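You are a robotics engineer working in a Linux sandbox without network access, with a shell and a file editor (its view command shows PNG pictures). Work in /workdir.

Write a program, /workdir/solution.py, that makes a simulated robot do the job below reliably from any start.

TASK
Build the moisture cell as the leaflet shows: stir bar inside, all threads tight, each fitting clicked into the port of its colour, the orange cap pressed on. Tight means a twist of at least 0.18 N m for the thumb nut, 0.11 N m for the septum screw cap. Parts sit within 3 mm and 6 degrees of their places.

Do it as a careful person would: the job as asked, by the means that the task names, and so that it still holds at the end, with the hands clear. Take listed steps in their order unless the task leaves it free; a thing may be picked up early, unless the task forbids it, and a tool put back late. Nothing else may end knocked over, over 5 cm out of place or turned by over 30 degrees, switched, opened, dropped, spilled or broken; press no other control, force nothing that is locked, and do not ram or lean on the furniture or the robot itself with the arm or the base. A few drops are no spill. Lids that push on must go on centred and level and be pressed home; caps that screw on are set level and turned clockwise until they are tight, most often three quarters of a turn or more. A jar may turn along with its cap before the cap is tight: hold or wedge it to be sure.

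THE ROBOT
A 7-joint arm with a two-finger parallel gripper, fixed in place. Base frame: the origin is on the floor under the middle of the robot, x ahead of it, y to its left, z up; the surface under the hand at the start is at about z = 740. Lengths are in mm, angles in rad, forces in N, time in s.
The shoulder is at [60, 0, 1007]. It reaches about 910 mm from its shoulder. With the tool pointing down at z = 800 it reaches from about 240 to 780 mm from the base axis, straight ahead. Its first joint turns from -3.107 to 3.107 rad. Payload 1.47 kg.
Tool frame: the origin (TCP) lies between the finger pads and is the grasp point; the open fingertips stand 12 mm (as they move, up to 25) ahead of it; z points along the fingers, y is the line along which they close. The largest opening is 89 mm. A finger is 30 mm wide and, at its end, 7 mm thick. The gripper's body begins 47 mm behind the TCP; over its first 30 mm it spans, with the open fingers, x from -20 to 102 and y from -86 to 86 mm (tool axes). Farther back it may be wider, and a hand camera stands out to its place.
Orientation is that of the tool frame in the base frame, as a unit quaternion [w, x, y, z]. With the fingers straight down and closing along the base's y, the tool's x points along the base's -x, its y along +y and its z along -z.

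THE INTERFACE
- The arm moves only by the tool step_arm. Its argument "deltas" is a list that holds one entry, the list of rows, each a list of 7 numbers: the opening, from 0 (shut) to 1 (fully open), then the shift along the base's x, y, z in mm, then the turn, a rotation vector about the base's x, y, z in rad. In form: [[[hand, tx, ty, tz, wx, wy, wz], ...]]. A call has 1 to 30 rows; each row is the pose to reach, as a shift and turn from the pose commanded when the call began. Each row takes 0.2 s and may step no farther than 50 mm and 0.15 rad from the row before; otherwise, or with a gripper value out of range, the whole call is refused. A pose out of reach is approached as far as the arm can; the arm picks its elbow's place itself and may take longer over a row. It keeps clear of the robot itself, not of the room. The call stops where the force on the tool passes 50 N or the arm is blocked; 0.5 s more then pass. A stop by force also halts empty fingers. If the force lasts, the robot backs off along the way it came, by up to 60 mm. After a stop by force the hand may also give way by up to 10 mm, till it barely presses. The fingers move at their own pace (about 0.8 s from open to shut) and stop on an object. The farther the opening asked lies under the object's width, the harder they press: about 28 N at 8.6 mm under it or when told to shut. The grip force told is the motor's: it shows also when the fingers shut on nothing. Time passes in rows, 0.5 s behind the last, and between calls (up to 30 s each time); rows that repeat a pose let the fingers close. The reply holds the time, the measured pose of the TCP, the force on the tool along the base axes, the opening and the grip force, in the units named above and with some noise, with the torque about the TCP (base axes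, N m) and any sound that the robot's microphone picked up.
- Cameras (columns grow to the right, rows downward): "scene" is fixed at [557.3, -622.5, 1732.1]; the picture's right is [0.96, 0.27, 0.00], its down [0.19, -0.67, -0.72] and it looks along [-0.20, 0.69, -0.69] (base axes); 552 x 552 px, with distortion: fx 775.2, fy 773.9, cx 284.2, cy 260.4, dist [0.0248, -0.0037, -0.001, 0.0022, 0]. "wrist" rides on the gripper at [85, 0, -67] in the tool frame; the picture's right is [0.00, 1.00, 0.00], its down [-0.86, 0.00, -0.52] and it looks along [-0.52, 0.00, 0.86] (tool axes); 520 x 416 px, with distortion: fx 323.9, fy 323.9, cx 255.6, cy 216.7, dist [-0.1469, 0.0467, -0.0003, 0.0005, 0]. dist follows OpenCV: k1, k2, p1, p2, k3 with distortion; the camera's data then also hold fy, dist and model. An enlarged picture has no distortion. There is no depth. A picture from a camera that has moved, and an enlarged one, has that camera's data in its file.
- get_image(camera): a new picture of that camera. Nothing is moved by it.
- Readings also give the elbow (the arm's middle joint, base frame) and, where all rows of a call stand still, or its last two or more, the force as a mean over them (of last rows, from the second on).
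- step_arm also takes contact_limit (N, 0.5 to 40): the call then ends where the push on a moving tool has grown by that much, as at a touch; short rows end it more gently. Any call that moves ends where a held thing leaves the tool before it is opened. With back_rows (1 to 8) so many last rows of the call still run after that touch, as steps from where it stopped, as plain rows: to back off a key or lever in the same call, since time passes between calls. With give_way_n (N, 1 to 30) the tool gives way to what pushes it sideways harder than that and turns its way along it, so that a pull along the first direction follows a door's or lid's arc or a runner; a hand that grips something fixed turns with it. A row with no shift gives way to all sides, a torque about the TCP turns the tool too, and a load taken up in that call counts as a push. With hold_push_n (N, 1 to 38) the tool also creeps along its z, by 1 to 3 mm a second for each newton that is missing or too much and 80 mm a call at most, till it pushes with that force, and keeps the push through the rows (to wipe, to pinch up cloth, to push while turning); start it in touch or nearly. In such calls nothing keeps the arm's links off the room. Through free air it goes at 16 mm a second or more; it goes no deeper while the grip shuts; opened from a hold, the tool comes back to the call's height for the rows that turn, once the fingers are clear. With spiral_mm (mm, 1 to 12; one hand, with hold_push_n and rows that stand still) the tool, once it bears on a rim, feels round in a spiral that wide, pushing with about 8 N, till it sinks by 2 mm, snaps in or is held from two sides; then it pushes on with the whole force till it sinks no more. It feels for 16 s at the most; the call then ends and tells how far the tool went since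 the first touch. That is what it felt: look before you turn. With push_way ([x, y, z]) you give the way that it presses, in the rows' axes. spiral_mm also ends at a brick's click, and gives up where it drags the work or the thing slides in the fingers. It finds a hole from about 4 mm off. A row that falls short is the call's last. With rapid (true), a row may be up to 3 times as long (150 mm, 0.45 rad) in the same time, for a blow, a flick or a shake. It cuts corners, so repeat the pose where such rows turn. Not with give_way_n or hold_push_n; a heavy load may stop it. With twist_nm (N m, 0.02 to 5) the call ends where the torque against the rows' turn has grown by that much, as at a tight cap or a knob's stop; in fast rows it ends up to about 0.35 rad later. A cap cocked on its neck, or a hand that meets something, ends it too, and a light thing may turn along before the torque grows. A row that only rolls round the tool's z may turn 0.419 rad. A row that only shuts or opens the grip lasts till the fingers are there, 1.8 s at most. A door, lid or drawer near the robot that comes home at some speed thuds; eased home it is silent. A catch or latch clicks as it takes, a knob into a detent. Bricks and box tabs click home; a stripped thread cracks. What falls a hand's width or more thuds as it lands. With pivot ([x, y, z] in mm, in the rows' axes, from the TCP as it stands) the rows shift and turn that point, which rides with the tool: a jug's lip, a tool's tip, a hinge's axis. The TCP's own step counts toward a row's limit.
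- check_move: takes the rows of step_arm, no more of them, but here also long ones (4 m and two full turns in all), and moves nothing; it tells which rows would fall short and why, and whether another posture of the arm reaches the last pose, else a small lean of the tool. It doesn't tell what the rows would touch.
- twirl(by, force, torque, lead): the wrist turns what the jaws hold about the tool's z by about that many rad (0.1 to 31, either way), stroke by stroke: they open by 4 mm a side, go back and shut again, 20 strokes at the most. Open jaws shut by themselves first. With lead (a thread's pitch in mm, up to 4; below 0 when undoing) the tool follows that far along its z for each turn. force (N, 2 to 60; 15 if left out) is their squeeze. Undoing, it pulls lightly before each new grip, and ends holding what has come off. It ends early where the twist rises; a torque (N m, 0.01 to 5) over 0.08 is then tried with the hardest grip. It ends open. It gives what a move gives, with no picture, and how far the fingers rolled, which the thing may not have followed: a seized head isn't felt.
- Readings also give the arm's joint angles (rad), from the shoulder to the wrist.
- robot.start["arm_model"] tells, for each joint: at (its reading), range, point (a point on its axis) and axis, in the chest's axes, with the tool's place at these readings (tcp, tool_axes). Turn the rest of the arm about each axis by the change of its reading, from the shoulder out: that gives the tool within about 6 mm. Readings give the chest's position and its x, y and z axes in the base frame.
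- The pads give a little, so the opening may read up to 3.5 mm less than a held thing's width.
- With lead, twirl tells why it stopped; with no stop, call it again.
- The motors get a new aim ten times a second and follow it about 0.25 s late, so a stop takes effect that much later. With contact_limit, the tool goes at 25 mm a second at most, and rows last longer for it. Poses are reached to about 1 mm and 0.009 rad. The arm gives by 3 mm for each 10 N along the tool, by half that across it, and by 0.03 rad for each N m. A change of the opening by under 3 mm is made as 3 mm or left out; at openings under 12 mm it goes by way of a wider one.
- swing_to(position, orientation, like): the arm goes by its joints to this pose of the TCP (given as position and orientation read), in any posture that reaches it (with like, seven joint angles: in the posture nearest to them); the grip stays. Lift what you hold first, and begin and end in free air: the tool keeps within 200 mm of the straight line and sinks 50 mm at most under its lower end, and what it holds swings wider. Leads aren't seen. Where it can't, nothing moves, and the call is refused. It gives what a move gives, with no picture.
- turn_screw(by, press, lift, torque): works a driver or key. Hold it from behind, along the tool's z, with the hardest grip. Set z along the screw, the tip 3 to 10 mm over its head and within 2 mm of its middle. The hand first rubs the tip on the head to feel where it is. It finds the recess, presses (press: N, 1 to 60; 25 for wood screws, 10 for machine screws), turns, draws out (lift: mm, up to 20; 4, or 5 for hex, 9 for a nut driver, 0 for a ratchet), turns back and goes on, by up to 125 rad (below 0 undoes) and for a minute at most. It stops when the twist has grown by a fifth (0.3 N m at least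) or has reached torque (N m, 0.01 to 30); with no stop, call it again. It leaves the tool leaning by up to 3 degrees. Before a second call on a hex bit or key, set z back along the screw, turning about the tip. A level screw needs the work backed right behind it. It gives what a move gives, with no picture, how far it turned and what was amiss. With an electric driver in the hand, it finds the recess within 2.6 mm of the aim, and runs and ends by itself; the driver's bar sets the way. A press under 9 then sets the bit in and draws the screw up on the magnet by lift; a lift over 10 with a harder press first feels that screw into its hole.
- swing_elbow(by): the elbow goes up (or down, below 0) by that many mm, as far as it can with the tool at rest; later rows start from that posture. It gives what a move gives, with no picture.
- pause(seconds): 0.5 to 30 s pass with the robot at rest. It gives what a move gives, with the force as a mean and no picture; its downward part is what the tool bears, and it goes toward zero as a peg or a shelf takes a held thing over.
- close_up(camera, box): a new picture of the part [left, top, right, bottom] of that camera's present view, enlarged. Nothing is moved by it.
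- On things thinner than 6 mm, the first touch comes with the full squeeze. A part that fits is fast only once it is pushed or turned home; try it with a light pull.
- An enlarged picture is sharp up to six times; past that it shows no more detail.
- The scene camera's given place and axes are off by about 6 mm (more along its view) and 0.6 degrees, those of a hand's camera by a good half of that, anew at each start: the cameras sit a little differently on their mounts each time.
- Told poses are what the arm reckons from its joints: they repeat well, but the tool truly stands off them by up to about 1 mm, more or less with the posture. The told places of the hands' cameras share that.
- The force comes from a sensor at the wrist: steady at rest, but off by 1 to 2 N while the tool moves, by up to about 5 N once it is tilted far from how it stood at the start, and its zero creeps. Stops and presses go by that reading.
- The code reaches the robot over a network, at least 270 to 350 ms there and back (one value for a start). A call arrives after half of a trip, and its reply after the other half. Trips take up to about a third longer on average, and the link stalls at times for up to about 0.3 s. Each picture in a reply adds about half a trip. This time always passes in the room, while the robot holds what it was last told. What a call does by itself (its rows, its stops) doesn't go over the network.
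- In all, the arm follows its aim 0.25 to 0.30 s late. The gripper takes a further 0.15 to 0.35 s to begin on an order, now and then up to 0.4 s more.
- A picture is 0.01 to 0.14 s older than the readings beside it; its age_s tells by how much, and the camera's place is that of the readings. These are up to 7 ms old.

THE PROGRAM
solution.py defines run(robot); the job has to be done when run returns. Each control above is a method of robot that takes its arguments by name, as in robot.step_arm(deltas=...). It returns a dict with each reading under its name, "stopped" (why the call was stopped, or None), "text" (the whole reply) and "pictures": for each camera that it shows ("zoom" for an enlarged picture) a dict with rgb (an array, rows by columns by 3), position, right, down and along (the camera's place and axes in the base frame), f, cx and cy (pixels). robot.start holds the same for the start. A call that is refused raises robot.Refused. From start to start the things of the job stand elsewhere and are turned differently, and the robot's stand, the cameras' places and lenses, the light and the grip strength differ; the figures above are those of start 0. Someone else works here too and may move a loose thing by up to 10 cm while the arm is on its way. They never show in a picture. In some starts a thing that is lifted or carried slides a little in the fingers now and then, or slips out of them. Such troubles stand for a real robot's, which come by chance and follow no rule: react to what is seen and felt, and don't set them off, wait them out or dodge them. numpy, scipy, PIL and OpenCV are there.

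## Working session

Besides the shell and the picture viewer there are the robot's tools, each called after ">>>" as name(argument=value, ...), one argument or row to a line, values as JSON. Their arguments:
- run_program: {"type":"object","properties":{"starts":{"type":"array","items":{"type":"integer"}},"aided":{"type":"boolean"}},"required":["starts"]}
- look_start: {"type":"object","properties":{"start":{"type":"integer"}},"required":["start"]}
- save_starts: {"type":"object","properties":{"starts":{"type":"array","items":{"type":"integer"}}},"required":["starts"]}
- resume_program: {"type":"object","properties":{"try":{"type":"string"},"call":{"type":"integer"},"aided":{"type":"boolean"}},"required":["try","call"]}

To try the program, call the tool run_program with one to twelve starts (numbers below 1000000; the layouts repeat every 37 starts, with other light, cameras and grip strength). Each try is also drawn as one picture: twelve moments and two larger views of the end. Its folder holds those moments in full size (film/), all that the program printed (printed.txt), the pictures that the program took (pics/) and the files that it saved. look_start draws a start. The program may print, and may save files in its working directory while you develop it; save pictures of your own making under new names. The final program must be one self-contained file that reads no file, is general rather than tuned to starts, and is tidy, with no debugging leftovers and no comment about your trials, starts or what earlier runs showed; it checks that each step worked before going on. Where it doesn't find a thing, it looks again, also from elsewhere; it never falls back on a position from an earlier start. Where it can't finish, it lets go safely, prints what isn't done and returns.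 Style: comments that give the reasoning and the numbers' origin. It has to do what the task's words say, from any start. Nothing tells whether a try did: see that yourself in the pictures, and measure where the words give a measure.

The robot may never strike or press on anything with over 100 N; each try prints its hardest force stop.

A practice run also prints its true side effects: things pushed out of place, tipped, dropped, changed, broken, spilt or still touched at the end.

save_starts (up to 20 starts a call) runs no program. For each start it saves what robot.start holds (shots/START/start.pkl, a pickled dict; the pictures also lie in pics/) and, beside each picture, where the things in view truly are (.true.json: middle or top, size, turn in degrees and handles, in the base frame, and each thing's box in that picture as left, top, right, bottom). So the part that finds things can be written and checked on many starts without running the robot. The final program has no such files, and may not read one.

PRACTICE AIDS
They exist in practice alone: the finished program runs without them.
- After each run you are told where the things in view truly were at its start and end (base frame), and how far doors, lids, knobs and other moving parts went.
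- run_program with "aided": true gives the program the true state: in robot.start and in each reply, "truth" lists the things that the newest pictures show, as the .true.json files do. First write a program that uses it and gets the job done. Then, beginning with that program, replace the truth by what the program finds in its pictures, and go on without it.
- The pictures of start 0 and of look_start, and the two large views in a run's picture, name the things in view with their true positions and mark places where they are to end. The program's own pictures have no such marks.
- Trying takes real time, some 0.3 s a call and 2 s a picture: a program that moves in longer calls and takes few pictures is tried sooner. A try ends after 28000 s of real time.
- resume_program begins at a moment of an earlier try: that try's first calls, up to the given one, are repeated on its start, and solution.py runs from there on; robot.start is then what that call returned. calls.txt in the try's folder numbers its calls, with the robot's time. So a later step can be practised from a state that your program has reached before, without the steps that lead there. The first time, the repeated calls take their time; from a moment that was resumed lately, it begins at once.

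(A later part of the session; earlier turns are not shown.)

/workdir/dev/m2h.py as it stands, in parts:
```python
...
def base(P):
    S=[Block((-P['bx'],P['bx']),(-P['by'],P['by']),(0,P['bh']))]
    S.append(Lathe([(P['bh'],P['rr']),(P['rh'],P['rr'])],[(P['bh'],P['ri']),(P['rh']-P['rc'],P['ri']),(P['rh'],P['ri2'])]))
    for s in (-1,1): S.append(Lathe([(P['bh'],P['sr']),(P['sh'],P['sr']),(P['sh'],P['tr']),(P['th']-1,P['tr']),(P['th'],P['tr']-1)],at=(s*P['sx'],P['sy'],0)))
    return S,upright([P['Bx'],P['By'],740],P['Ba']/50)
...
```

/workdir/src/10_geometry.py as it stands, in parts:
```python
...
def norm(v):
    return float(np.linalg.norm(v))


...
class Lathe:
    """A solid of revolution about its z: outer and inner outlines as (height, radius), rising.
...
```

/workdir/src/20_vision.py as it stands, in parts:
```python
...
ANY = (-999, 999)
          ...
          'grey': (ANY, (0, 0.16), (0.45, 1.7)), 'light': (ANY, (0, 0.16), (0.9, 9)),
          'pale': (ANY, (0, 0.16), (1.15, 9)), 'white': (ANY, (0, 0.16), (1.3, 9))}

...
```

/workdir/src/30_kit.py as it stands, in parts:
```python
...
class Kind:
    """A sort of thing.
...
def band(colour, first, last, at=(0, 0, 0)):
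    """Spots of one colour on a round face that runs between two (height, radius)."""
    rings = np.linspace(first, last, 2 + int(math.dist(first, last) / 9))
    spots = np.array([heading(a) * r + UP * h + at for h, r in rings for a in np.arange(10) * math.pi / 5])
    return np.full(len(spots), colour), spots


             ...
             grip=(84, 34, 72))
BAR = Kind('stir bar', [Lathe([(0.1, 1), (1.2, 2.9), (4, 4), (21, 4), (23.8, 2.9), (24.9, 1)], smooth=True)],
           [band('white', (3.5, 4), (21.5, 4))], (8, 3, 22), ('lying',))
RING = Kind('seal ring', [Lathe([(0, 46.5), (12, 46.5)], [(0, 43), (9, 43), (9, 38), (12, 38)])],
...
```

```bash
cd /workdir && cat src/50_bench.py src/60_finding.py
```

```text
# ---------------------------------------------------------------- the bench and moving over it

BENCH_LEVEL = 740.0


@functools.cache
def husk(kind):
    """Points on the outside of a part, for keeping it clear of other things while it is carried."""
    return np.vstack([solid.edges(np.array([1e4, 0, 0]), 6)[0] for solid in kind.solids])


class Bench:
    """What is known to stand where."""

    def __init__(self, shoulder):
        self.level = BENCH_LEVEL
        self.base, self.leaflet = Thing(BASE), Thing(LEAFLET)
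        self.stands = [Thing(kind) for kind in STANDS]
        self.parts = [Thing(kind) for kind in PARTS]
        self.column = Thing(Kind('robot', [Lathe([(-400, 100), (80, 100)])]), Pose(shoulder))

    def things(self):
        every = [self.base, self.leaflet, self.column, *self.stands, *self.parts]
        return [thing for thing in every if thing.pose is not None]

    def part(self, kind):
        return next(thing for thing in self.parts if thing.kind is kind)

    def room(self, points, need, skip=(), enough=40.0):
        """The least gap between balls (centres, radii) and all things but those to skip, up to `enough`."""
        need = np.broadcast_to(need, len(points))
        least = enough
        for thing in self.things():
            if thing in skip:
                continue
            own = thing.pose.local(points)
            near = thing.kind.hull.distance(own) - need < least
            for solid in thing.kind.solids if near.any() else ():
                least = min(least, np.min(solid.distance(own[near]) - need[near]))
        return float(least)

    def shapes(self, skip=()):
        return [(thing.kind.solids, thing.pose) for thing in self.things() if thing not in skip]

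    def screens(self, eye, point, radius, skip=()):
        """The things that may hide a ball from the eye."""
        line, need = np.linspace(point, eye, 40), np.linspace(radius, 0, 40) + 5
        return [(thing.kind.solids, thing.pose) for thing in self.things() if thing not in skip
                and (thing.kind.hull.distance(thing.pose.local(line)) < need).any()]

    def resting(self, kind, rest, point, yaw):
        """The pose of a thing that rests on the bench with its middle over a point."""
        R = turn(UP * yaw) @ turn(EY * {'lying': math.pi / 2, 'inverted': math.pi}.get(rest, 0))
        height = {'lying': kind.radius, 'racked': RACK_TOP + kind.middle[2] - kind.grip[1] if kind.grip else 0}
        return Pose([*point[:2], self.level + height.get(rest, kind.middle[2])] - R @ kind.middle, R)


class Pilot:
    """Takes the hand, and what it carries, from place to place without touching anything."""

    def __init__(self, arm, bench):
        self.arm, self.bench, self.linkage = arm, bench, arm.linkage
        self.carried, self.seat = None, None  # the thing in the hand, and its pose in tool axes

    def gap(self, tool, q=None):
        """The least gap between the arm, with its load, and the bench or anything on it."""
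        points, need = hand_points(round(self.arm.width))
        if self.carried:
            load = self.seat(husk(self.carried.kind))
            points, need = np.vstack([points, load]), np.concatenate([need, np.zeros(len(load))])
        points = tool(points)
        gap = min(self.bench.room(points, need, (self.carried,)), np.min(points[:, 2] - need) - self.bench.level)
        return gap if q is None else min(gap, self.limb_gap(q))

    def limb_gap(self, q):
        points, need = self.linkage.limbs(q)
        return min(self.bench.room(points, need, (self.carried, self.bench.column)),
                   np.min(points[:, 2] - need) - self.bench.level)

    def clear_way(self, a, b, margin):
        """Whether the straight way between two postures keeps a margin (mm) all along."""
        # No point of the hand moves by more than these many mm for each radian of a joint.
        length = np.abs(b - a) @ [800, 800, 500, 600, 250, 280, 130]
        return all(self.gap(self.linkage.pose(q), q) >= margin
                   for q in np.linspace(a, b, math.ceil(length / 45) + 2))

    def raised(self, q, lift):
        """The posture with the tool lifted, and drawn in if it is far out; None if there is none."""
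        tool = self.linkage.pose(q)
        inward = unit((self.linkage.shoulder - tool.p) * [1, 1, 0])
        postures, awkward = self.linkage.inverse([tool.shifted(UP * lift + inward * pull) for pull in (0, 50, 110)], q)
        return next((posture for posture, cost in zip(postures, awkward) if cost < np.inf), None)

    def headroom(self, tool, margin):
        """How far the tool has to rise to have a margin all round."""
        return next((lift for lift in range(0, 200, 15) if self.gap(tool.shifted(UP * lift)) >= margin), 0)

    def travel(self, goal, posture=None):
        """Rises straight up till it is clear, swings over, and sinks straight down to the goal."""
        arm = self.arm
        if posture is None:
            (posture,), (awkward,) = self.linkage.inverse([goal])
            if awkward == np.inf:
                raise Trouble('a pose is out of reach')
        lift = self.headroom(arm.pose, 24)
        if lift and arm.shift(UP * lift):
            raise Trouble('the hand met something on its way up')
        drop = self.headroom(goal, 24)
        start, end = arm.posture, self.raised(posture, drop) if drop else posture
        for a, b in itertools.pairwise(self.route(start, posture if end is None else end)):
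            # Short swings stay near the way that was checked.
            count = math.ceil(np.max(np.abs(b - a) / [0.9, 0.8, 1.0, 1.0, 1.5, 1.2, 3.2]))
            for q in np.linspace(a, b, count + 1)[1:]:
                if arm.swing(q):
                    raise Trouble('the arm was stopped on its way')
        if norm(goal.p - arm.pose.p) > 2 and arm.move(goal):
            raise Trouble('the hand met something on its way down')

    def route(self, start, end):
        """Postures from start to end between which the arm can swing freely."""
        margin = min(20, *(self.gap(self.linkage.pose(q), q) - 3 for q in (start, end)))
        lifts = (0, 70, 140, 240)
        lifted = functools.cache(lambda k, lift: self.raised((start, end)[k], lift))
        for first, last in sorted(itertools.product(lifts, lifts), key=sum):
            stops = [start] + [lifted(k, lift) for k, lift in enumerate((first, last)) if lift] + [end]
            if all(q is not None for q in stops) and all(
                    self.clear_way(a, b, margin) for a, b in itertools.pairwise(stops)):
                return stops
        raise Trouble('no clear way was found')

    def go_to_any(self, poses):
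        """Goes to the easiest of some tool poses, the earlier ones preferred; tells if one was reached."""
        postures, awkward = self.linkage.inverse(poses)
        for k in np.argsort(awkward + 0.4 * np.arange(len(poses))):
            if awkward[k] < 5 and self.gap(poses[k], postures[k]) > 15:
                with contextlib.suppress(Trouble):
                    self.travel(poses[k], postures[k])
                    return True
        return False


# ---------------------------------------------------------------- finding things

LEVEL_MOVES = freedoms([EX, EY], [UP])


def peaks(image, size):
    """The pixels where spots about `size` across stand out from their surroundings, clearest first."""
    spots = cv2.GaussianBlur(image, (0, 0), size / 2.8) - 0.8 * cv2.GaussianBlur(image, (0, 0), size)
    rows, columns = np.nonzero((spots >= cv2.dilate(spots, np.ones((int(size * 0.7) | 1,) * 2))) & (spots > 0.015))
    return [np.array([columns[k], rows[k]], float) for k in np.argsort(-spots[rows, columns])[:60]]


def yaws_of(kind, rest):
    """Turns to try, so close that the ends of the thing are never over 3 mm off."""
    period, arm = (2 * math.pi, kind.height / 2) if rest == 'lying' else (kind.period, kind.radius)
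    return np.linspace(0, period, max(1, math.ceil(period * arm / 6)), endpoint=False)


def calibrate(views, base):
    """The hand camera's true place on its mount, and the base's pose, from views of its ring and studs."""
    mount_moves, base_moves = freedoms(np.eye(3), np.eye(3) / 10), freedoms(np.eye(3), [UP])
    apparent = []
    for view in views:
        view.camera = view.told
        # The told camera is off by up to 12 mm, so each view first finds the base for itself.
        guesses = [base.shifted(view.camera.axis * depth) for depth in (-8, 0, 8)]
        pose, _ = search(view, BASE_MARKS, None, guesses, 25, 0.8)
        apparent.append(fit([view], BASE_MARKS, pose, base_moves, (3, 2, 1, 0.6))[0])

    def unpack(x):
        return nudged(Pose(), mount_moves, x[:6], np.zeros(3)), nudged(base, base_moves, x[6:], base.p)

    x = np.zeros(10)
    for reach, softness in ((0.8, 30), (1.5, 0.6), (1.0, 0.6), (0.6, 0.6), (0.4, 0.6)):
        pairs = [match_edges(view, BASE_MARKS, pose, reach) for view, pose in zip(views, apparent)]

        def misfit(y):
            mount, pose = unpack(y)
            return np.concatenate([((view.project(pose(points), view.told * mount) - found) * normals).sum(1)
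                                   / view.scale(base.p) for view, (points, found, normals, _) in zip(views, pairs)])

        weights = np.concatenate([pair[3] for pair in pairs])
        for soft in (softness, 0.6):
            x = solve(misfit, x, weights, soft, np.full(10, 0.01))
        mount, pose = unpack(x)
        apparent = [pose] * len(views)
        for view in views:
            view.camera = view.told * mount
    return mount, pose, float(np.average(np.abs(misfit(x)) < 0.6, weights=weights + 0.1))


class Finder:
    """Finds things in wide pictures of the bench."""

    def __init__(self, bench):
        self.bench = bench
        self.area = None  # the outline of the bench top
        self.mistakes = []  # (kind, point) where a close look did not bear a find out

    def find_base(self, view):
        """The base shows as a blue ring, 68 mm across; the turn comes from its block and studs."""
        best, best_score, level = None, 0.3, self.bench.level
        blobs, count = ndimage.label(ndimage.binary_dilation(view.shade('blue') > 0.3))
        for rows, columns in ndimage.find_objects(blobs):
            point = view.at_height([(columns.start + columns.stop) / 2, (rows.start + rows.stop) / 2], level + 40)
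            if 50 < (columns.stop - columns.start) / view.scale(point) < 100:
                poses = [upright([*point[:2], level], yaw) for yaw in np.radians(np.arange(0, 360, 5))]
                pose, score = search(view, BASE.solids, None, poses, 8)
                if score > best_score:
                    best, best_score = fit([view], BASE.solids, pose, LEVEL_MOVES, (5, 3, 2))[0], score
        return best

    def find_leaflet(self, views):
        """The leaflet stands behind the base and faces it."""
        base = self.bench.base.pose
        view = min(views, key=lambda view: norm((view.eye - base.p)[:2]))
        pose = base * upright([0, 200, 0]) * LEAFLET_LEAN
        for radius, span in ((130, 0.5), (45, 0.15), (12, 0.04)):
            poses = [pose.turned(turn(UP * yaw), pose.p) for yaw in np.linspace(-span, span, 25)]
            pose, _ = search(view, LEAFLET_FACE, None, poses, radius, radius / 25)
        self.bench.leaflet.pose = fit(views, LEAFLET_FACE, pose, LEVEL_MOVES, (4, 2))[0] * LEAFLET_LEAN.inverse()

    def find_area(self, views):
        """Outlines the bench: the plain ground that joins the base with no gap or edge between."""
        base = self.bench.base.pose
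        cells = base(np.moveaxis(np.mgrid[-700:700:4, -400:400:4, 0:1], 0, -1)[:, :, 0])
        votes = np.zeros(cells.shape[:2])
        for view in views:
            pixels = view.project(cells)
            u, v = np.moveaxis(np.clip(np.round(pixels), 0, view.size - 1).astype(int), -1, 0)
            _, saturation, brightness = np.moveaxis(view.hsv(1)[v, u], -1, 0)
            open_view = view.shows(pixels) & ~view.covered(view.fingers + self.bench.shapes(), 6)[v, u]
            votes += open_view * np.where((saturation < 0.1) & (np.abs(brightness - 1) < 0.22), 1, -1)
        patches, _ = ndimage.label(ndimage.binary_opening(votes > 0, iterations=3))
        largest = patches == 1 + np.argmax(np.bincount(patches.ravel())[1:])
        self.area = cv2.boxPoints(cv2.minAreaRect(cells[largest][:, :2].astype(np.float32)))

    def inside(self, point):
        """How far (mm) a point lies inside the bench's edge."""
        return cv2.pointPolygonTest(self.area, tuple(map(float, point[:2])), True)

    def seeds(self, views, kind):
        """Places worth trying, as (view, point): unexplained spots of the kind's colour and size."""
        size = 2 * min(kind.hull.half[:2])
        z = self.bench.level + min(kind.height, 3 * size)
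        found = []
        for view in views:
            image = np.maximum(view.slopes(1).max(0) - 0.15, 0)
            if kind.skin:
                image = image * cv2.dilate(view.shade(kind.skin[0][0]), np.ones((3, 3)))
            image = image * ~view.covered(view.fingers + self.bench.shapes(self.holders(kind)), 2.5)
            scale = view.scale(view.at_height(view.centre, z))
            points = [view.at_height(pixel, z) for pixel in peaks(image, min(size, 16 if kind is LID else 99) * scale)]
            found += [(view, point) for point in points if self.inside(point) > 0][:6 if kind.period else 12]
        return found

    def holders(self, kind):
        """The things that may take up the same place: the rack and what stands in it."""
        rack = self.bench.stands[0]
        if kind is rack.kind:
            return [part for part in self.bench.parts if 'racked' in part.kind.rests]
        return [rack] if 'racked' in kind.rests else []

    def find(self, thing, views, rests):
        """Looks for a thing in some views, and sets its pose if it is there."""
        kind, size = thing.kind, norm(thing.kind.hull.half)

        def screen(point):
            for view in views:
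                view.screens = self.bench.screens(view.eye, point, size)

        rough = []
        for view, point in self.seeds(views, kind):
            screen(point)
            poses = [self.bench.resting(kind, rest, point, yaw) for rest in rests for yaw in yaws_of(kind, rest)]
            rough.append(search(view, kind.solids, kind.skin, poses, 6 + 0.55 * size, size / 30))
        best, best_score = None, 0.0
        for pose, _ in sorted(rough, key=lambda found: -found[1])[:6]:
            screen(pose(kind.middle))
            pose, _ = fit(views, kind.solids, pose, LEVEL_MOVES, (3, 2, 1.5))
            score = evidence(views, kind.solids, kind.skin, pose)
            if score > best_score and self.plausible(kind, pose):
                best, best_score = pose, score
        thing.pose = best
        return best_score

    def plausible(self, kind, pose):
        """Whether a thing could be there: on the bench, in no other thing, and not shown wrong before."""
        middle = pose(kind.middle)
        return (self.inside(middle) > -12 and self.bench.room(pose(husk(kind)), 0, self.holders(kind)) > -2.5
                and not any(other is kind and norm(point - middle) < 12 for other, point in self.mistakes))
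```

```bash
cd /workdir && cat dev/hook.py dev/tools.py dev/t6.py dev/c1.py dev/build.py
```

```text
# ---- development hooks
import pickle, time, os, traceback
np.set_printoptions(precision=2, suppress=True, linewidth=220)
LOG=open('log.txt','w',buffering=1)
def log(*a): print(*a,file=LOG)
DEV={'n':0,'pics':0,'truth':None,'t0':time.time()}
_call=Arm.call
def _logged(self, control, **k):
    DEV['n']+=1
    t=time.time()
    try: r=_call(self,control,**k)
    except Trouble as e:
        log(DEV['n'],control,'REFUSED',e); raise
    if r.get('truth'): DEV['truth']=r['truth']
    if control in('get_image','close_up'):
        P=dict(list(r['pictures'].values())[0]); P['width']=self.width; P['truth']=r.get('truth'); P['q']=self.reading['joint angles']
        pickle.dump(P,open('p%03d.pkl'%DEV['n'],'wb'))
        log(DEV['n'],control,k,'%.1fs'%(time.time()-t))
    elif 'position' in r:
        a={x:y for x,y in k.items() if x not in('deltas','position','orientation','like')}
        if 'deltas' in k: a=(len(k['deltas'][0]),np.array(k['deltas'][0][-1]),a)
        extra=[l for l in r['text'].splitlines() if l.split(':')[0] not in ('t','position','orientation','wrist_force','mean force','torque','width','grip_force','joint angles','elbow','chest position','chest axes',"joints allow a turn about the tool's z of")]
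        log(DEV['n'],control,a,'t',r['t'],'p',r['position'],'F',r.get('mean force',r['wrist_force']),'T',r['torque'],'w',r['width'],r['grip_force'],*(['q',r['joint angles'],'dq %.2f'%np.abs(np.array(k['like'])-r['joint angles']).max()] if 'like' in k else []),*extra,'%.1fs'%(time.time()-t))
    return r
Arm.call=_logged
class Proxy:
    def __init__(s,robot,start): s._r=robot; s.start=start
    def __getattr__(s,k): return getattr(s._r,k)
def resumed_arm(robot,folder):
    arm=Arm(Proxy(robot,pickle.load(open('/workdir/runs/%s/start.pkl'%folder,'rb'))))
    if 'position' in robot.start: arm.reading=robot.start
    else: arm.call('pause',seconds=0.5)
    return arm
import pickle, sys, glob, json, os, time
def load_src(g, upto='99'):
    for f in sorted(glob.glob('/workdir/src/*.py')):
        if os.path.basename(f)[:2]<=upto: exec(compile(open(f).read(),f,'exec'),g)
import numpy as np, cv2
np.set_printoptions(precision=2, suppress=True, linewidth=200)
def pk(f): return pickle.load(open(f,'rb'))
def draw(g, view, things, k=1, spacing=0.8, im=None, col=(0,255,0)):
    if im is None: im=cv2.resize(view.rgb[...,::-1].clip(0,255).astype(np.uint8),None,fx=k,fy=k,interpolation=cv2.INTER_CUBIC)
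    for solids,pose in things:
        P,T=g['outline'](solids,pose,view.eye,spacing); P=P[view.sees(pose(P))]
        for u in view.project(pose(P)):
            u=(u+0.5)*k-0.5
            cv2.circle(im,(int(u[0]*8),int(u[1]*8)),6,col,-1,cv2.LINE_AA,3)
    return im
def grid(ims,cols,out):
    H=max(i.shape[0] for i in ims); W=max(i.shape[1] for i in ims)
    ims=[cv2.copyMakeBorder(i,0,H-i.shape[0],0,W-i.shape[1],0) for i in ims]
    while len(ims)%cols: ims.append(np.zeros_like(ims[0]))
    cv2.imwrite(out,np.vstack([np.hstack(ims[i:i+cols]) for i in range(0,len(ims),cols)]))
def folder(i):
    return f'/workdir/runs/006_start{i}' if i in (2,3) else f'/workdir/runs/009_start{i}'
def pics(d):
    fs=sorted(glob.glob(d+'/p[0-9]*.pkl')); return [pk(f) for f in fs]
def truth(i):
    T=json.load(open(f'/workdir/shots/{i}/pics/000_scene.true.json'))['things']
    return T
NAMES={'glass cell':'GLASS','cell stir bar':'BAR','seal ring':'RING','cell lid':'LID','septum':'SEPTUM','sieve cartridge':'SIEVE','thumb nut':'NUT','septum screw cap':'SCREW_CAP','platinum electrode':'ELECTRODE','dosing tip':'DOSER','drain tube':'DRAIN','port stopper':'STOPPER','drying tube':'TUBE','drying tube cap':'CAP'}

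def mkview(g,P,arm):
    v=g['View'](P,arm.mount); v.tool=v.told*arm.camera_in_tool.inverse(); v.fingers=[(g['finger_solids'](P['width']),v.tool)]; return v
def mkarm(g,d):
    class R: start=pk(d+'/start.pkl')
    return g['Arm'](R)
from tools import *
load_src(globals())
cal=pk('cal.pkl'); ims=[]
for i in map(int,sys.argv[1:]):
    arm=mkarm(globals(),folder(i)); arm.mount=Pose(*cal[i][:2]); bench=Bench(arm.linkage.shoulder); bench.base.pose=Pose(*cal[i][2:])
    views=[mkview(globals(),p,arm) for p in pics(folder(i))[:3]]
    F=Finder(bench); t=time.time()
    F.find_leaflet(views)
    for v in views: v.balance(bench.shapes())
    F.find_area(views); T=truth(i); s=f'{i} t {time.time()-t:.1f} '
    for th in bench.parts[:10]+bench.stands+bench.parts[10:]:
        t=time.time(); sc=F.find(th,views,th.kind.rests[:2] if th.kind is SIEVE else th.kind.rests[:1])
        c=[x for x in T if x['name'] in NAMES and globals()[NAMES[x['name']]] is th.kind]
        e=min([norm(th.middle-x['centre']) for x in c] or [0]) if th.pose is not None else -1
        s+=f'{th.kind.name[:4]}{th.kind.name[-3:]} {sc:.2f}/{e:.0f}{"!!!" if e>4 or e<0 else ""} '
    print(s)
    for v in views:
        v.screens=[]
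        im=draw(globals(),v,[x for x in bench.shapes([bench.leaflet,bench.column])]+[(LEAFLET_FACE,bench.leaflet.pose*LEAFLET_LEAN)],1.25,5)
        A=F.area; A=np.vstack([np.linspace(a,b,20) for a,b in zip(A,np.roll(A,1,0))]); 
        for u in v.project(np.column_stack([A,np.full(len(A),740)])): cv2.circle(im,tuple((u*1.25).astype(int).tolist()),1,(255,0,255),-1)
        ims.append(im)
grid(ims[:9],3,'../v/a.png')
def run(robot):
    arm=Arm(robot); bench=Bench(arm.linkage.shoulder); pilot=Pilot(arm,bench)
    pickle.dump(robot.start,open('start.pkl','wb'))
    v=View(robot.start['pictures']['scene'])
    rgb=cv2.GaussianBlur(v.rgb,(0,0),0.7); g=rgb/np.median(rgb.reshape(-1,3),0)
    blue=((g[...,2]>1.45*g[...,0])&(g[...,2]>1.25*g[...,1])).astype(np.uint8)
    n,lab,st,ce=cv2.connectedComponentsWithStats(cv2.dilate(blue,np.ones((3,3))))
    best=(None,0)
    for k in range(1,n):
        p=v.at_height(ce[k],780); size=max(st[k,2:4])/v.scale(p)
        if 50<size<100:
            r=search(v,BASE.solids,[upright([p[0],p[1],740],a) for a in np.radians(np.arange(0,360,5))],8)
            if r[1]>best[1]:best=r
    B,q=fit([v],BASE.solids,best[0],freedoms([EX,EY],[UP]),(5,3,2))
    log('base',B.p,B.yaw,best[1],q)
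    bench.base.pose=B; bench.leaflet.pose=B*upright([-25,195,0],-0.12)
    xs=[-300,0,300]
    if norm(B([300,0,0])-arm.pose.p)<norm(B([-300,0,0])-arm.pose.p): xs=xs[::-1]
    for x in xs:
        ok=pilot.go_to_any([arm.viewpoint(B([x,y,0]),450,B.yaw+math.pi/2,pitch) for y,pitch in((-20,0.54),(-20,0.35),(-20,0.7),(-20,0.15))])
        log('survey',x,ok); arm.look()
    az=bearing(B.p-arm.linkage.shoulder)
    marks=B(np.vstack([s.corners() for s in BASE_MARKS]))
    for d,pitch in ((-2.4,0.1),(-1.4,0.8),(-0.9,-0.2),(0,0.1),(1.4,0.8),(1.5,0),(2.4,0.1)):
        ok=pilot.go_to_any([arm.viewpoint(B([0,10,75]),dist,az+d,pitch) for dist in (215,250,290)])
        log('calib',d,pitch,ok)
        if ok: arm.look(marks,15)
import sys, glob
out=''.join(open(f).read() for f in sorted(glob.glob('/workdir/src/*.py')))
for f in sys.argv[1:]: out+='\n\n'+open('/workdir/dev/'+f+'.py').read()
open('/workdir/solution.py','w').write(out)
print(len(out.splitlines()),'lines')
```

```bash
cd /workdir/dev && python t6.py 0 6 11
```

```text
0 t 0.2 lidlid 0.68/1 sealing 0.00/593!!! draiube 0.38/1 dositip 0.38/1 elecode 0.47/2 portper 0.60/1 dryiube 0.47/3 orancap 0.00/166!!! sievdge 0.09/470!!! septtum 0.00/-1!!! rackack 0.57/0 stopand 0.57/0 septand 0.12/0 sievand 0.00/-1!!! glasell 0.15/287!!! thumnut 0.71/1 thumnut 0.31/132!!! septcap 0.30/585!!! stirbar 0.34/501!!! 
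6 t 0.2 lidlid 0.00/-1!!! sealing 0.78/2 draiube 0.00/-1!!! dositip 0.00/-1!!! elecode 0.27/575!!! portper 0.00/-1!!! dryiube 0.00/-1!!! orancap 0.00/-1!!! sievdge 0.15/796!!! septtum 0.69/1 rackack 0.16/0 stopand 0.04/0 septand 0.04/0 sievand 0.13/0 glasell 0.32/1 thumnut 0.74/1 thumnut 0.73/1 septcap 0.67/1 stirbar 0.48/267!!! 
11 t 0.2 lidlid 0.55/2 sealing 0.00/664!!! draiube 0.34/0 dositip 0.46/1 elecode 0.46/1 portper 0.52/1 dryiube 0.19/143!!! orancap 0.72/1 sievdge 0.50/1 septtum 0.00/-1!!! rackack 0.56/0 stopand 0.00/-1!!! septand 0.44/0 sievand 0.50/0 glasell 0.23/453!!! thumnut 0.34/252!!! thumnut 0.24/452!!! septcap 0.16/321!!! stirbar 0.31/102!!! 
```

View /workdir/v/a.png

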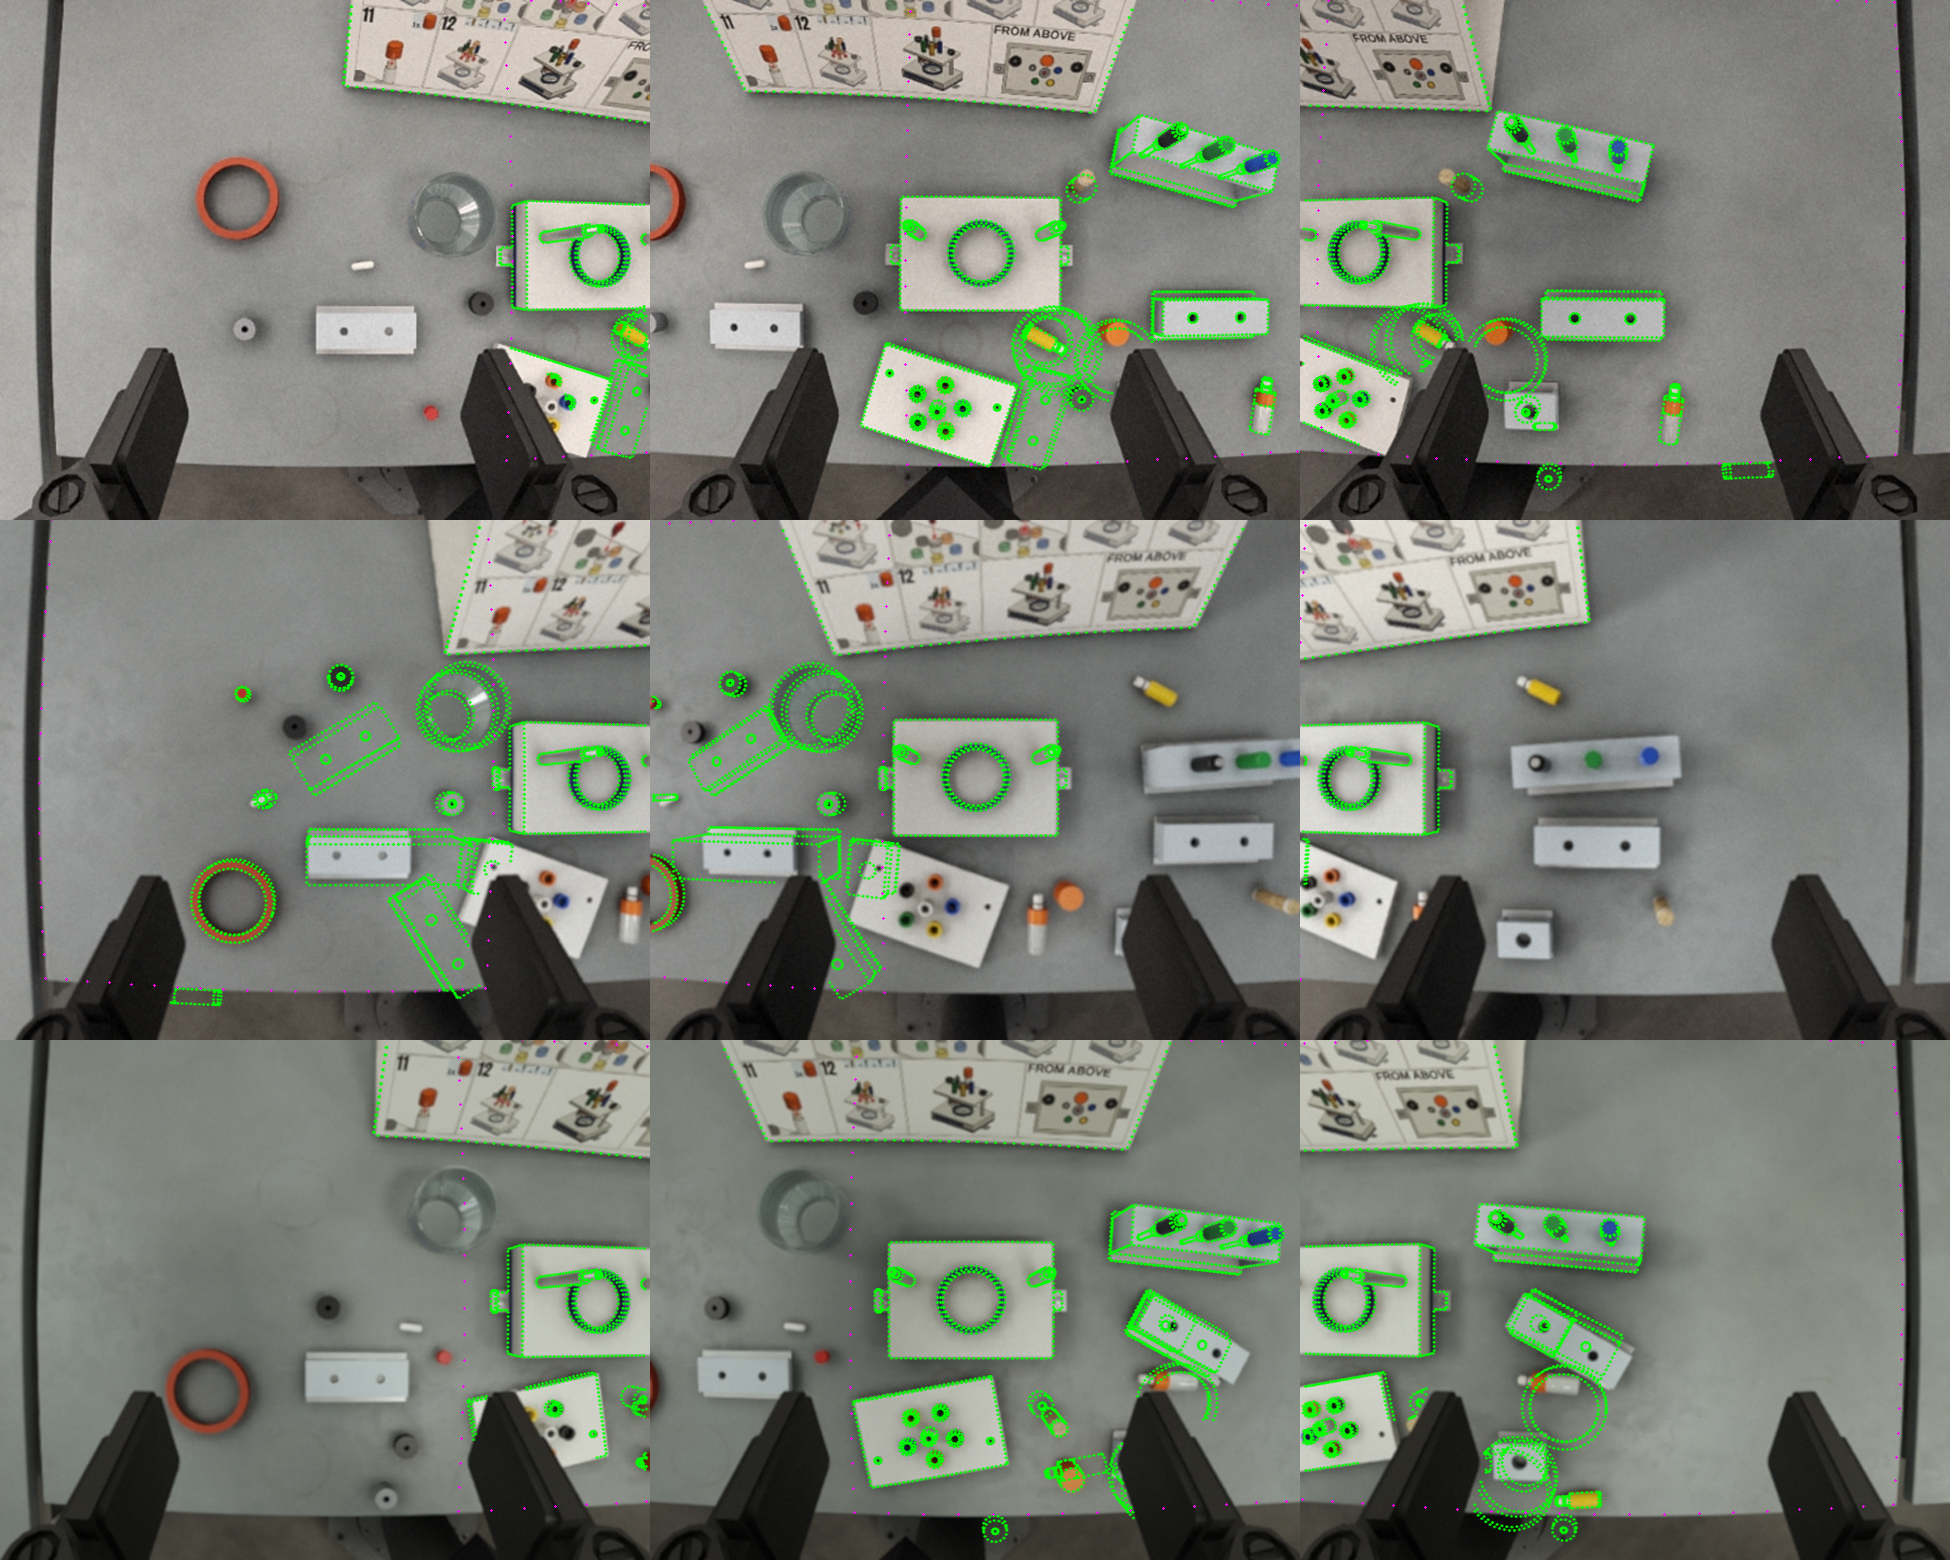

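```bash
cd /workdir && python - <<'E'
import re
s=open('src/60_finding.py').read()
s=s.replace('''        largest = patches == 1 + np.argmax(np.bincount(patches.ravel())[1:])
        self.area = cv2.boxPoints(cv2.minAreaRect(cells[largest][:, :2].astype(np.float32)))
''','''        beside_base = patches[np.linalg.norm(cells - base.p, axis=-1) < 220]
        top = np.isin(patches, beside_base[beside_base > 0])
        self.area = cv2.boxPoints(cv2.minAreaRect(cells[top][:, :2].astype(np.float32)))
''').replace('''"""Outlines the bench: the plain ground that joins the base with no gap or edge between."""''','''"""Outlines the bench: the patches of plain ground that reach up to the base."""''')
open('src/60_finding.py','w').write(s)
E
cd dev; (python t6.py 0 1 2 3 4 5 6 > /tmp/a.txt &  python t6.py 7 8 9 10 11 12 13 > /tmp/b.txt; wait); cat /tmp/a.txt /tmp/b.txt
```

```text
0 t 0.3 lidlid 0.68/1 sealing 0.80/2 draiube 0.38/1 dositip 0.38/1 elecode 0.47/2 portper 0.60/1 dryiube 0.47/3 orancap 0.75/1 sievdge 0.56/2 septtum 0.67/1 rackack 0.57/0 stopand 0.57/0 septand 0.55/0 sievand 0.45/0 glasell 0.34/0 thumnut 0.74/0 thumnut 0.74/1 septcap 0.75/1 stirbar 0.55/1 
1 t 0.2 lidlid 0.57/1 sealing 0.81/1 draiube 0.46/1 dositip 0.49/1 elecode 0.51/0 portper 0.48/1 dryiube 0.56/1 orancap 0.78/1 sievdge 0.64/2 septtum 0.71/1 rackack 0.62/0 stopand 0.62/0 septand 0.63/0 sievand 0.43/0 glasell 0.32/6!!! thumnut 0.78/1 thumnut 0.77/1 septcap 0.67/1 stirbar 0.58/193!!! 
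2 t 0.2 lidlid 0.69/2 sealing 0.80/2 draiube 0.39/2 dositip 0.45/2 elecode 0.48/2 portper 0.57/1 dryiube 0.59/2 orancap 0.78/1 sievdge 0.58/2 septtum 0.70/1 rackack 0.60/0 stopand 0.61/0 septand 0.59/0 sievand 0.38/0 glasell 0.39/5!!! thumnut 0.75/1 thumnut 0.73/2 septcap 0.66/1 stirbar 0.56/1 
3 t 0.2 lidlid 0.56/0 sealing 0.76/1 draiube 0.35/1 dositip 0.38/1 elecode 0.46/1 portper 0.48/1 dryiube 0.50/1 orancap 0.71/2 sievdge 0.46/1 septtum 0.67/1 rackack 0.57/0 stopand 0.59/0 septand 0.56/0 sievand 0.46/0 glasell 0.34/4 thumnut 0.75/2 thumnut 0.68/1 septcap 0.70/0 stirbar 0.19/316!!! 
4 t 0.2 lidlid 0.62/0 sealing 0.81/2 draiube 0.43/1 dositip 0.48/1 elecode 0.58/1 portper 0.58/1 dryiube 0.55/1 orancap 0.76/1 sievdge 0.51/0 septtum 0.69/2 rackack 0.61/0 stopand 0.63/0 septand 0.61/0 sievand 0.40/0 glasell 0.35/1 thumnut 0.75/2 thumnut 0.75/2 septcap 0.68/2 stirbar 0.40/2 
5 t 0.2 lidlid 0.67/1 sealing 0.80/1 draiube 0.52/1 dositip 0.66/2 elecode 0.53/1 portper 0.54/1 dryiube 0.56/1 orancap 0.72/1 sievdge 0.65/1 septtum 0.72/1 rackack 0.61/0 stopand 0.64/0 septand 0.59/0 sievand 0.48/0 glasell 0.41/1 thumnut 0.75/1 thumnut 0.74/1 septcap 0.67/1 stirbar 0.52/1 
6 t 0.2 lidlid 0.53/1 sealing 0.78/2 draiube 0.49/1 dositip 0.71/2 elecode 0.49/1 portper 0.57/2 dryiube 0.51/2 orancap 0.72/1 sievdge 0.44/1 septtum 0.69/1 rackack 0.63/0 stopand 0.67/0 septand 0.59/0 sievand 0.47/0 glasell 0.32/3 thumnut 0.74/1 thumnut 0.61/1 septcap 0.67/1 stirbar 0.48/267!!! 
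7 t 0.3 lidlid 0.78/2 sealing 0.81/1 draiube 0.46/1 dositip 0.56/1 elecode 0.52/1 portper 0.54/1 dryiube 0.62/1 orancap 0.72/1 sievdge 0.62/1 septtum 0.72/1 rackack 0.60/0 stopand 0.60/0 septand 0.56/0 sievand 0.44/0 glasell 0.36/2 thumnut 0.79/1 thumnut 0.78/1 septcap 0.73/1 stirbar 0.40/1 
8 t 0.2 lidlid 0.56/2 sealing 0.78/2 draiube 0.49/2 dositip 0.60/2 elecode 0.60/2 portper 0.56/1 dryiube 0.54/1 orancap 0.73/2 sievdge 0.44/1 septtum 0.62/2 rackack 0.56/0 stopand 0.63/0 septand 0.55/0 sievand 0.41/0 glasell 0.36/4!!! thumnut 0.74/1 thumnut 0.70/1 septcap 0.63/2 stirbar 0.54/256!!! 
9 t 0.2 lidlid 0.73/0 sealing 0.81/1 draiube 0.37/1 dositip 0.50/1 elecode 0.50/0 portper 0.60/1 dryiube 0.60/1 orancap 0.76/1 sievdge 0.59/1 septtum 0.72/1 rackack 0.49/0 stopand 0.68/0 septand 0.61/0 sievand 0.42/0 glasell 0.36/2 thumnut 0.74/0 thumnut 0.74/1 septcap 0.68/1 stirbar 0.48/271!!! 
10 t 0.2 lidlid 0.69/2 sealing 0.81/1 draiube 0.52/2 dositip 0.58/2 elecode 0.64/1 portper 0.57/2 dryiube 0.56/2 orancap 0.75/2 sievdge 0.55/2 septtum 0.67/1 rackack 0.58/0 stopand 0.66/0 septand 0.55/0 sievand 0.44/0 glasell 0.35/3 thumnut 0.77/2 thumnut 0.33/2 septcap 0.27/98!!! stirbar 0.37/331!!! 
11 t 0.2 lidlid 0.55/2 sealing 0.77/1 draiube 0.34/0 dositip 0.46/1 elecode 0.46/1 portper 0.52/1 dryiube 0.55/1 orancap 0.64/1 sievdge 0.50/1 septtum 0.64/1 rackack 0.56/0 stopand 0.63/0 septand 0.53/0 sievand 0.39/0 glasell 0.32/3 thumnut 0.76/1 thumnut 0.64/1 septcap 0.63/1 stirbar 0.48/1 
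12 t 0.2 lidlid 0.54/0 sealing 0.80/0 draiube 0.35/1 dositip 0.41/1 elecode 0.43/1 portper 0.56/0 dryiube 0.53/1 orancap 0.72/1 sievdge 0.57/1 septtum 0.56/1 rackack 0.58/0 stopand 0.60/0 septand 0.57/0 sievand 0.41/0 glasell 0.29/5!!! thumnut 0.73/0 thumnut 0.72/0 septcap 0.70/1 stirbar 0.37/0 
13 t 0.2 lidlid 0.67/1 sealing 0.79/1 draiube 0.44/1 dositip 0.63/1 elecode 0.55/1 portper 0.57/1 dryiube 0.44/1 orancap 0.72/1 sievdge 0.58/0 septtum 0.70/1 rackack 0.53/0 stopand 0.63/0 septand 0.56/0 sievand 0.42/0 glasell 0.36/4 thumnut 0.75/1 thumnut 0.73/4!!! septcap 0.67/0 stirbar 0.37/1 
```

```bash
cd /workdir && python - <<'E'
s=open('src/30_kit.py').read()
s=s.replace('''BAR = Kind('stir bar', [Lathe([(0.1, 1), (1.2, 2.9), (4, 4), (21, 4), (23.8, 2.9), (24.9, 1)], smooth=True)],
           [band('white', (3.5, 4), (21.5, 4))], (8, 3, 22), ('lying',))''','''# Many a bright edge looks like the bar, so the darker ground on all its sides counts as well.
BAR_GROUND = np.array([(0, y, h) for y in (-9, 9) for h in np.linspace(-3, 28, 7)] + [(0, 0, -6), (0, 0, 31)] * 3)
BAR = Kind('stir bar', [Lathe([(0.1, 1), (1.2, 2.9), (4, 4), (21, 4), (23.8, 2.9), (24.9, 1)], smooth=True)],
           [band('white', (3.5, 4), (21.5, 4)), (np.full(len(BAR_GROUND), 'dim'), BAR_GROUND)], (8, 3, 22), ('lying',))''')
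open('src/30_kit.py','w').write(s)
s=open('src/20_vision.py').read()
s=s.replace("""'white': (ANY, (0, 0.16), (1.3, 9))}""","""'white': (ANY, (0, 0.16), (1.3, 9)),
          'dim': (ANY, (0, 0.3), (0.3, 1.15))}""")
open('src/20_vision.py','w').write(s)
E
cd dev; (python t6.py 10 3 13 > /tmp/a.txt ; cp ../v/a.png ../v/b.png;) &  (sleep 1; python t6.py 1 6 8 9 > /tmp/b.txt); wait; cat /tmp/a.txt /tmp/b.txt
```

```text
10 t 0.3 lidlid 0.69/2 sealing 0.81/1 draiube 0.52/2 dositip 0.58/2 elecode 0.64/1 portper 0.57/2 dryiube 0.56/2 orancap 0.75/2 sievdge 0.55/2 septtum 0.67/1 rackack 0.58/0 stopand 0.66/0 septand 0.55/0 sievand 0.44/0 glasell 0.35/3 thumnut 0.77/2 thumnut 0.33/2 septcap 0.27/98!!! stirbar 0.45/331!!! 
3 t 0.2 lidlid 0.56/0 sealing 0.76/1 draiube 0.35/1 dositip 0.38/1 elecode 0.46/1 portper 0.48/1 dryiube 0.50/1 orancap 0.71/2 sievdge 0.46/1 septtum 0.67/1 rackack 0.57/0 stopand 0.59/0 septand 0.56/0 sievand 0.46/0 glasell 0.34/4 thumnut 0.75/2 thumnut 0.68/1 septcap 0.70/0 stirbar 0.44/1 
13 t 0.2 lidlid 0.67/1 sealing 0.79/1 draiube 0.44/1 dositip 0.63/1 elecode 0.55/1 portper 0.57/1 dryiube 0.44/1 orancap 0.72/1 sievdge 0.58/0 septtum 0.70/1 rackack 0.53/0 stopand 0.63/0 septand 0.56/0 sievand 0.42/0 glasell 0.36/4 thumnut 0.75/1 thumnut 0.73/4!!! septcap 0.67/0 stirbar 0.53/1 
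1 t 0.3 lidlid 0.57/1 sealing 0.81/1 draiube 0.46/1 dositip 0.49/1 elecode 0.51/0 portper 0.48/1 dryiube 0.56/1 orancap 0.78/1 sievdge 0.64/2 septtum 0.71/1 rackack 0.62/0 stopand 0.62/0 septand 0.63/0 sievand 0.43/0 glasell 0.32/6!!! thumnut 0.78/1 thumnut 0.77/1 septcap 0.67/1 stirbar 0.62/1 
6 t 0.2 lidlid 0.53/1 sealing 0.78/2 draiube 0.49/1 dositip 0.71/2 elecode 0.49/1 portper 0.57/2 dryiube 0.51/2 orancap 0.72/1 sievdge 0.44/1 septtum 0.69/1 rackack 0.63/0 stopand 0.67/0 septand 0.59/0 sievand 0.47/0 glasell 0.32/3 thumnut 0.74/1 thumnut 0.61/1 septcap 0.67/1 stirbar 0.55/267!!! 
8 t 0.2 lidlid 0.56/2 sealing 0.78/2 draiube 0.49/2 dositip 0.60/2 elecode 0.60/2 portper 0.56/1 dryiube 0.54/1 orancap 0.73/2 sievdge 0.44/1 septtum 0.62/2 rackack 0.56/0 stopand 0.63/0 septand 0.55/0 sievand 0.41/0 glasell 0.36/4!!! thumnut 0.74/1 thumnut 0.70/1 septcap 0.63/2 stirbar 0.54/256!!! 
9 t 0.2 lidlid 0.73/0 sealing 0.81/1 draiube 0.37/1 dositip 0.50/1 elecode 0.50/0 portper 0.60/1 dryiube 0.60/1 orancap 0.76/1 sievdge 0.59/1 septtum 0.72/1 rackack 0.49/0 stopand 0.68/0 septand 0.61/0 sievand 0.42/0 glasell 0.36/2 thumnut 0.74/0 thumnut 0.74/1 septcap 0.68/1 stirbar 0.55/271!!! 
```

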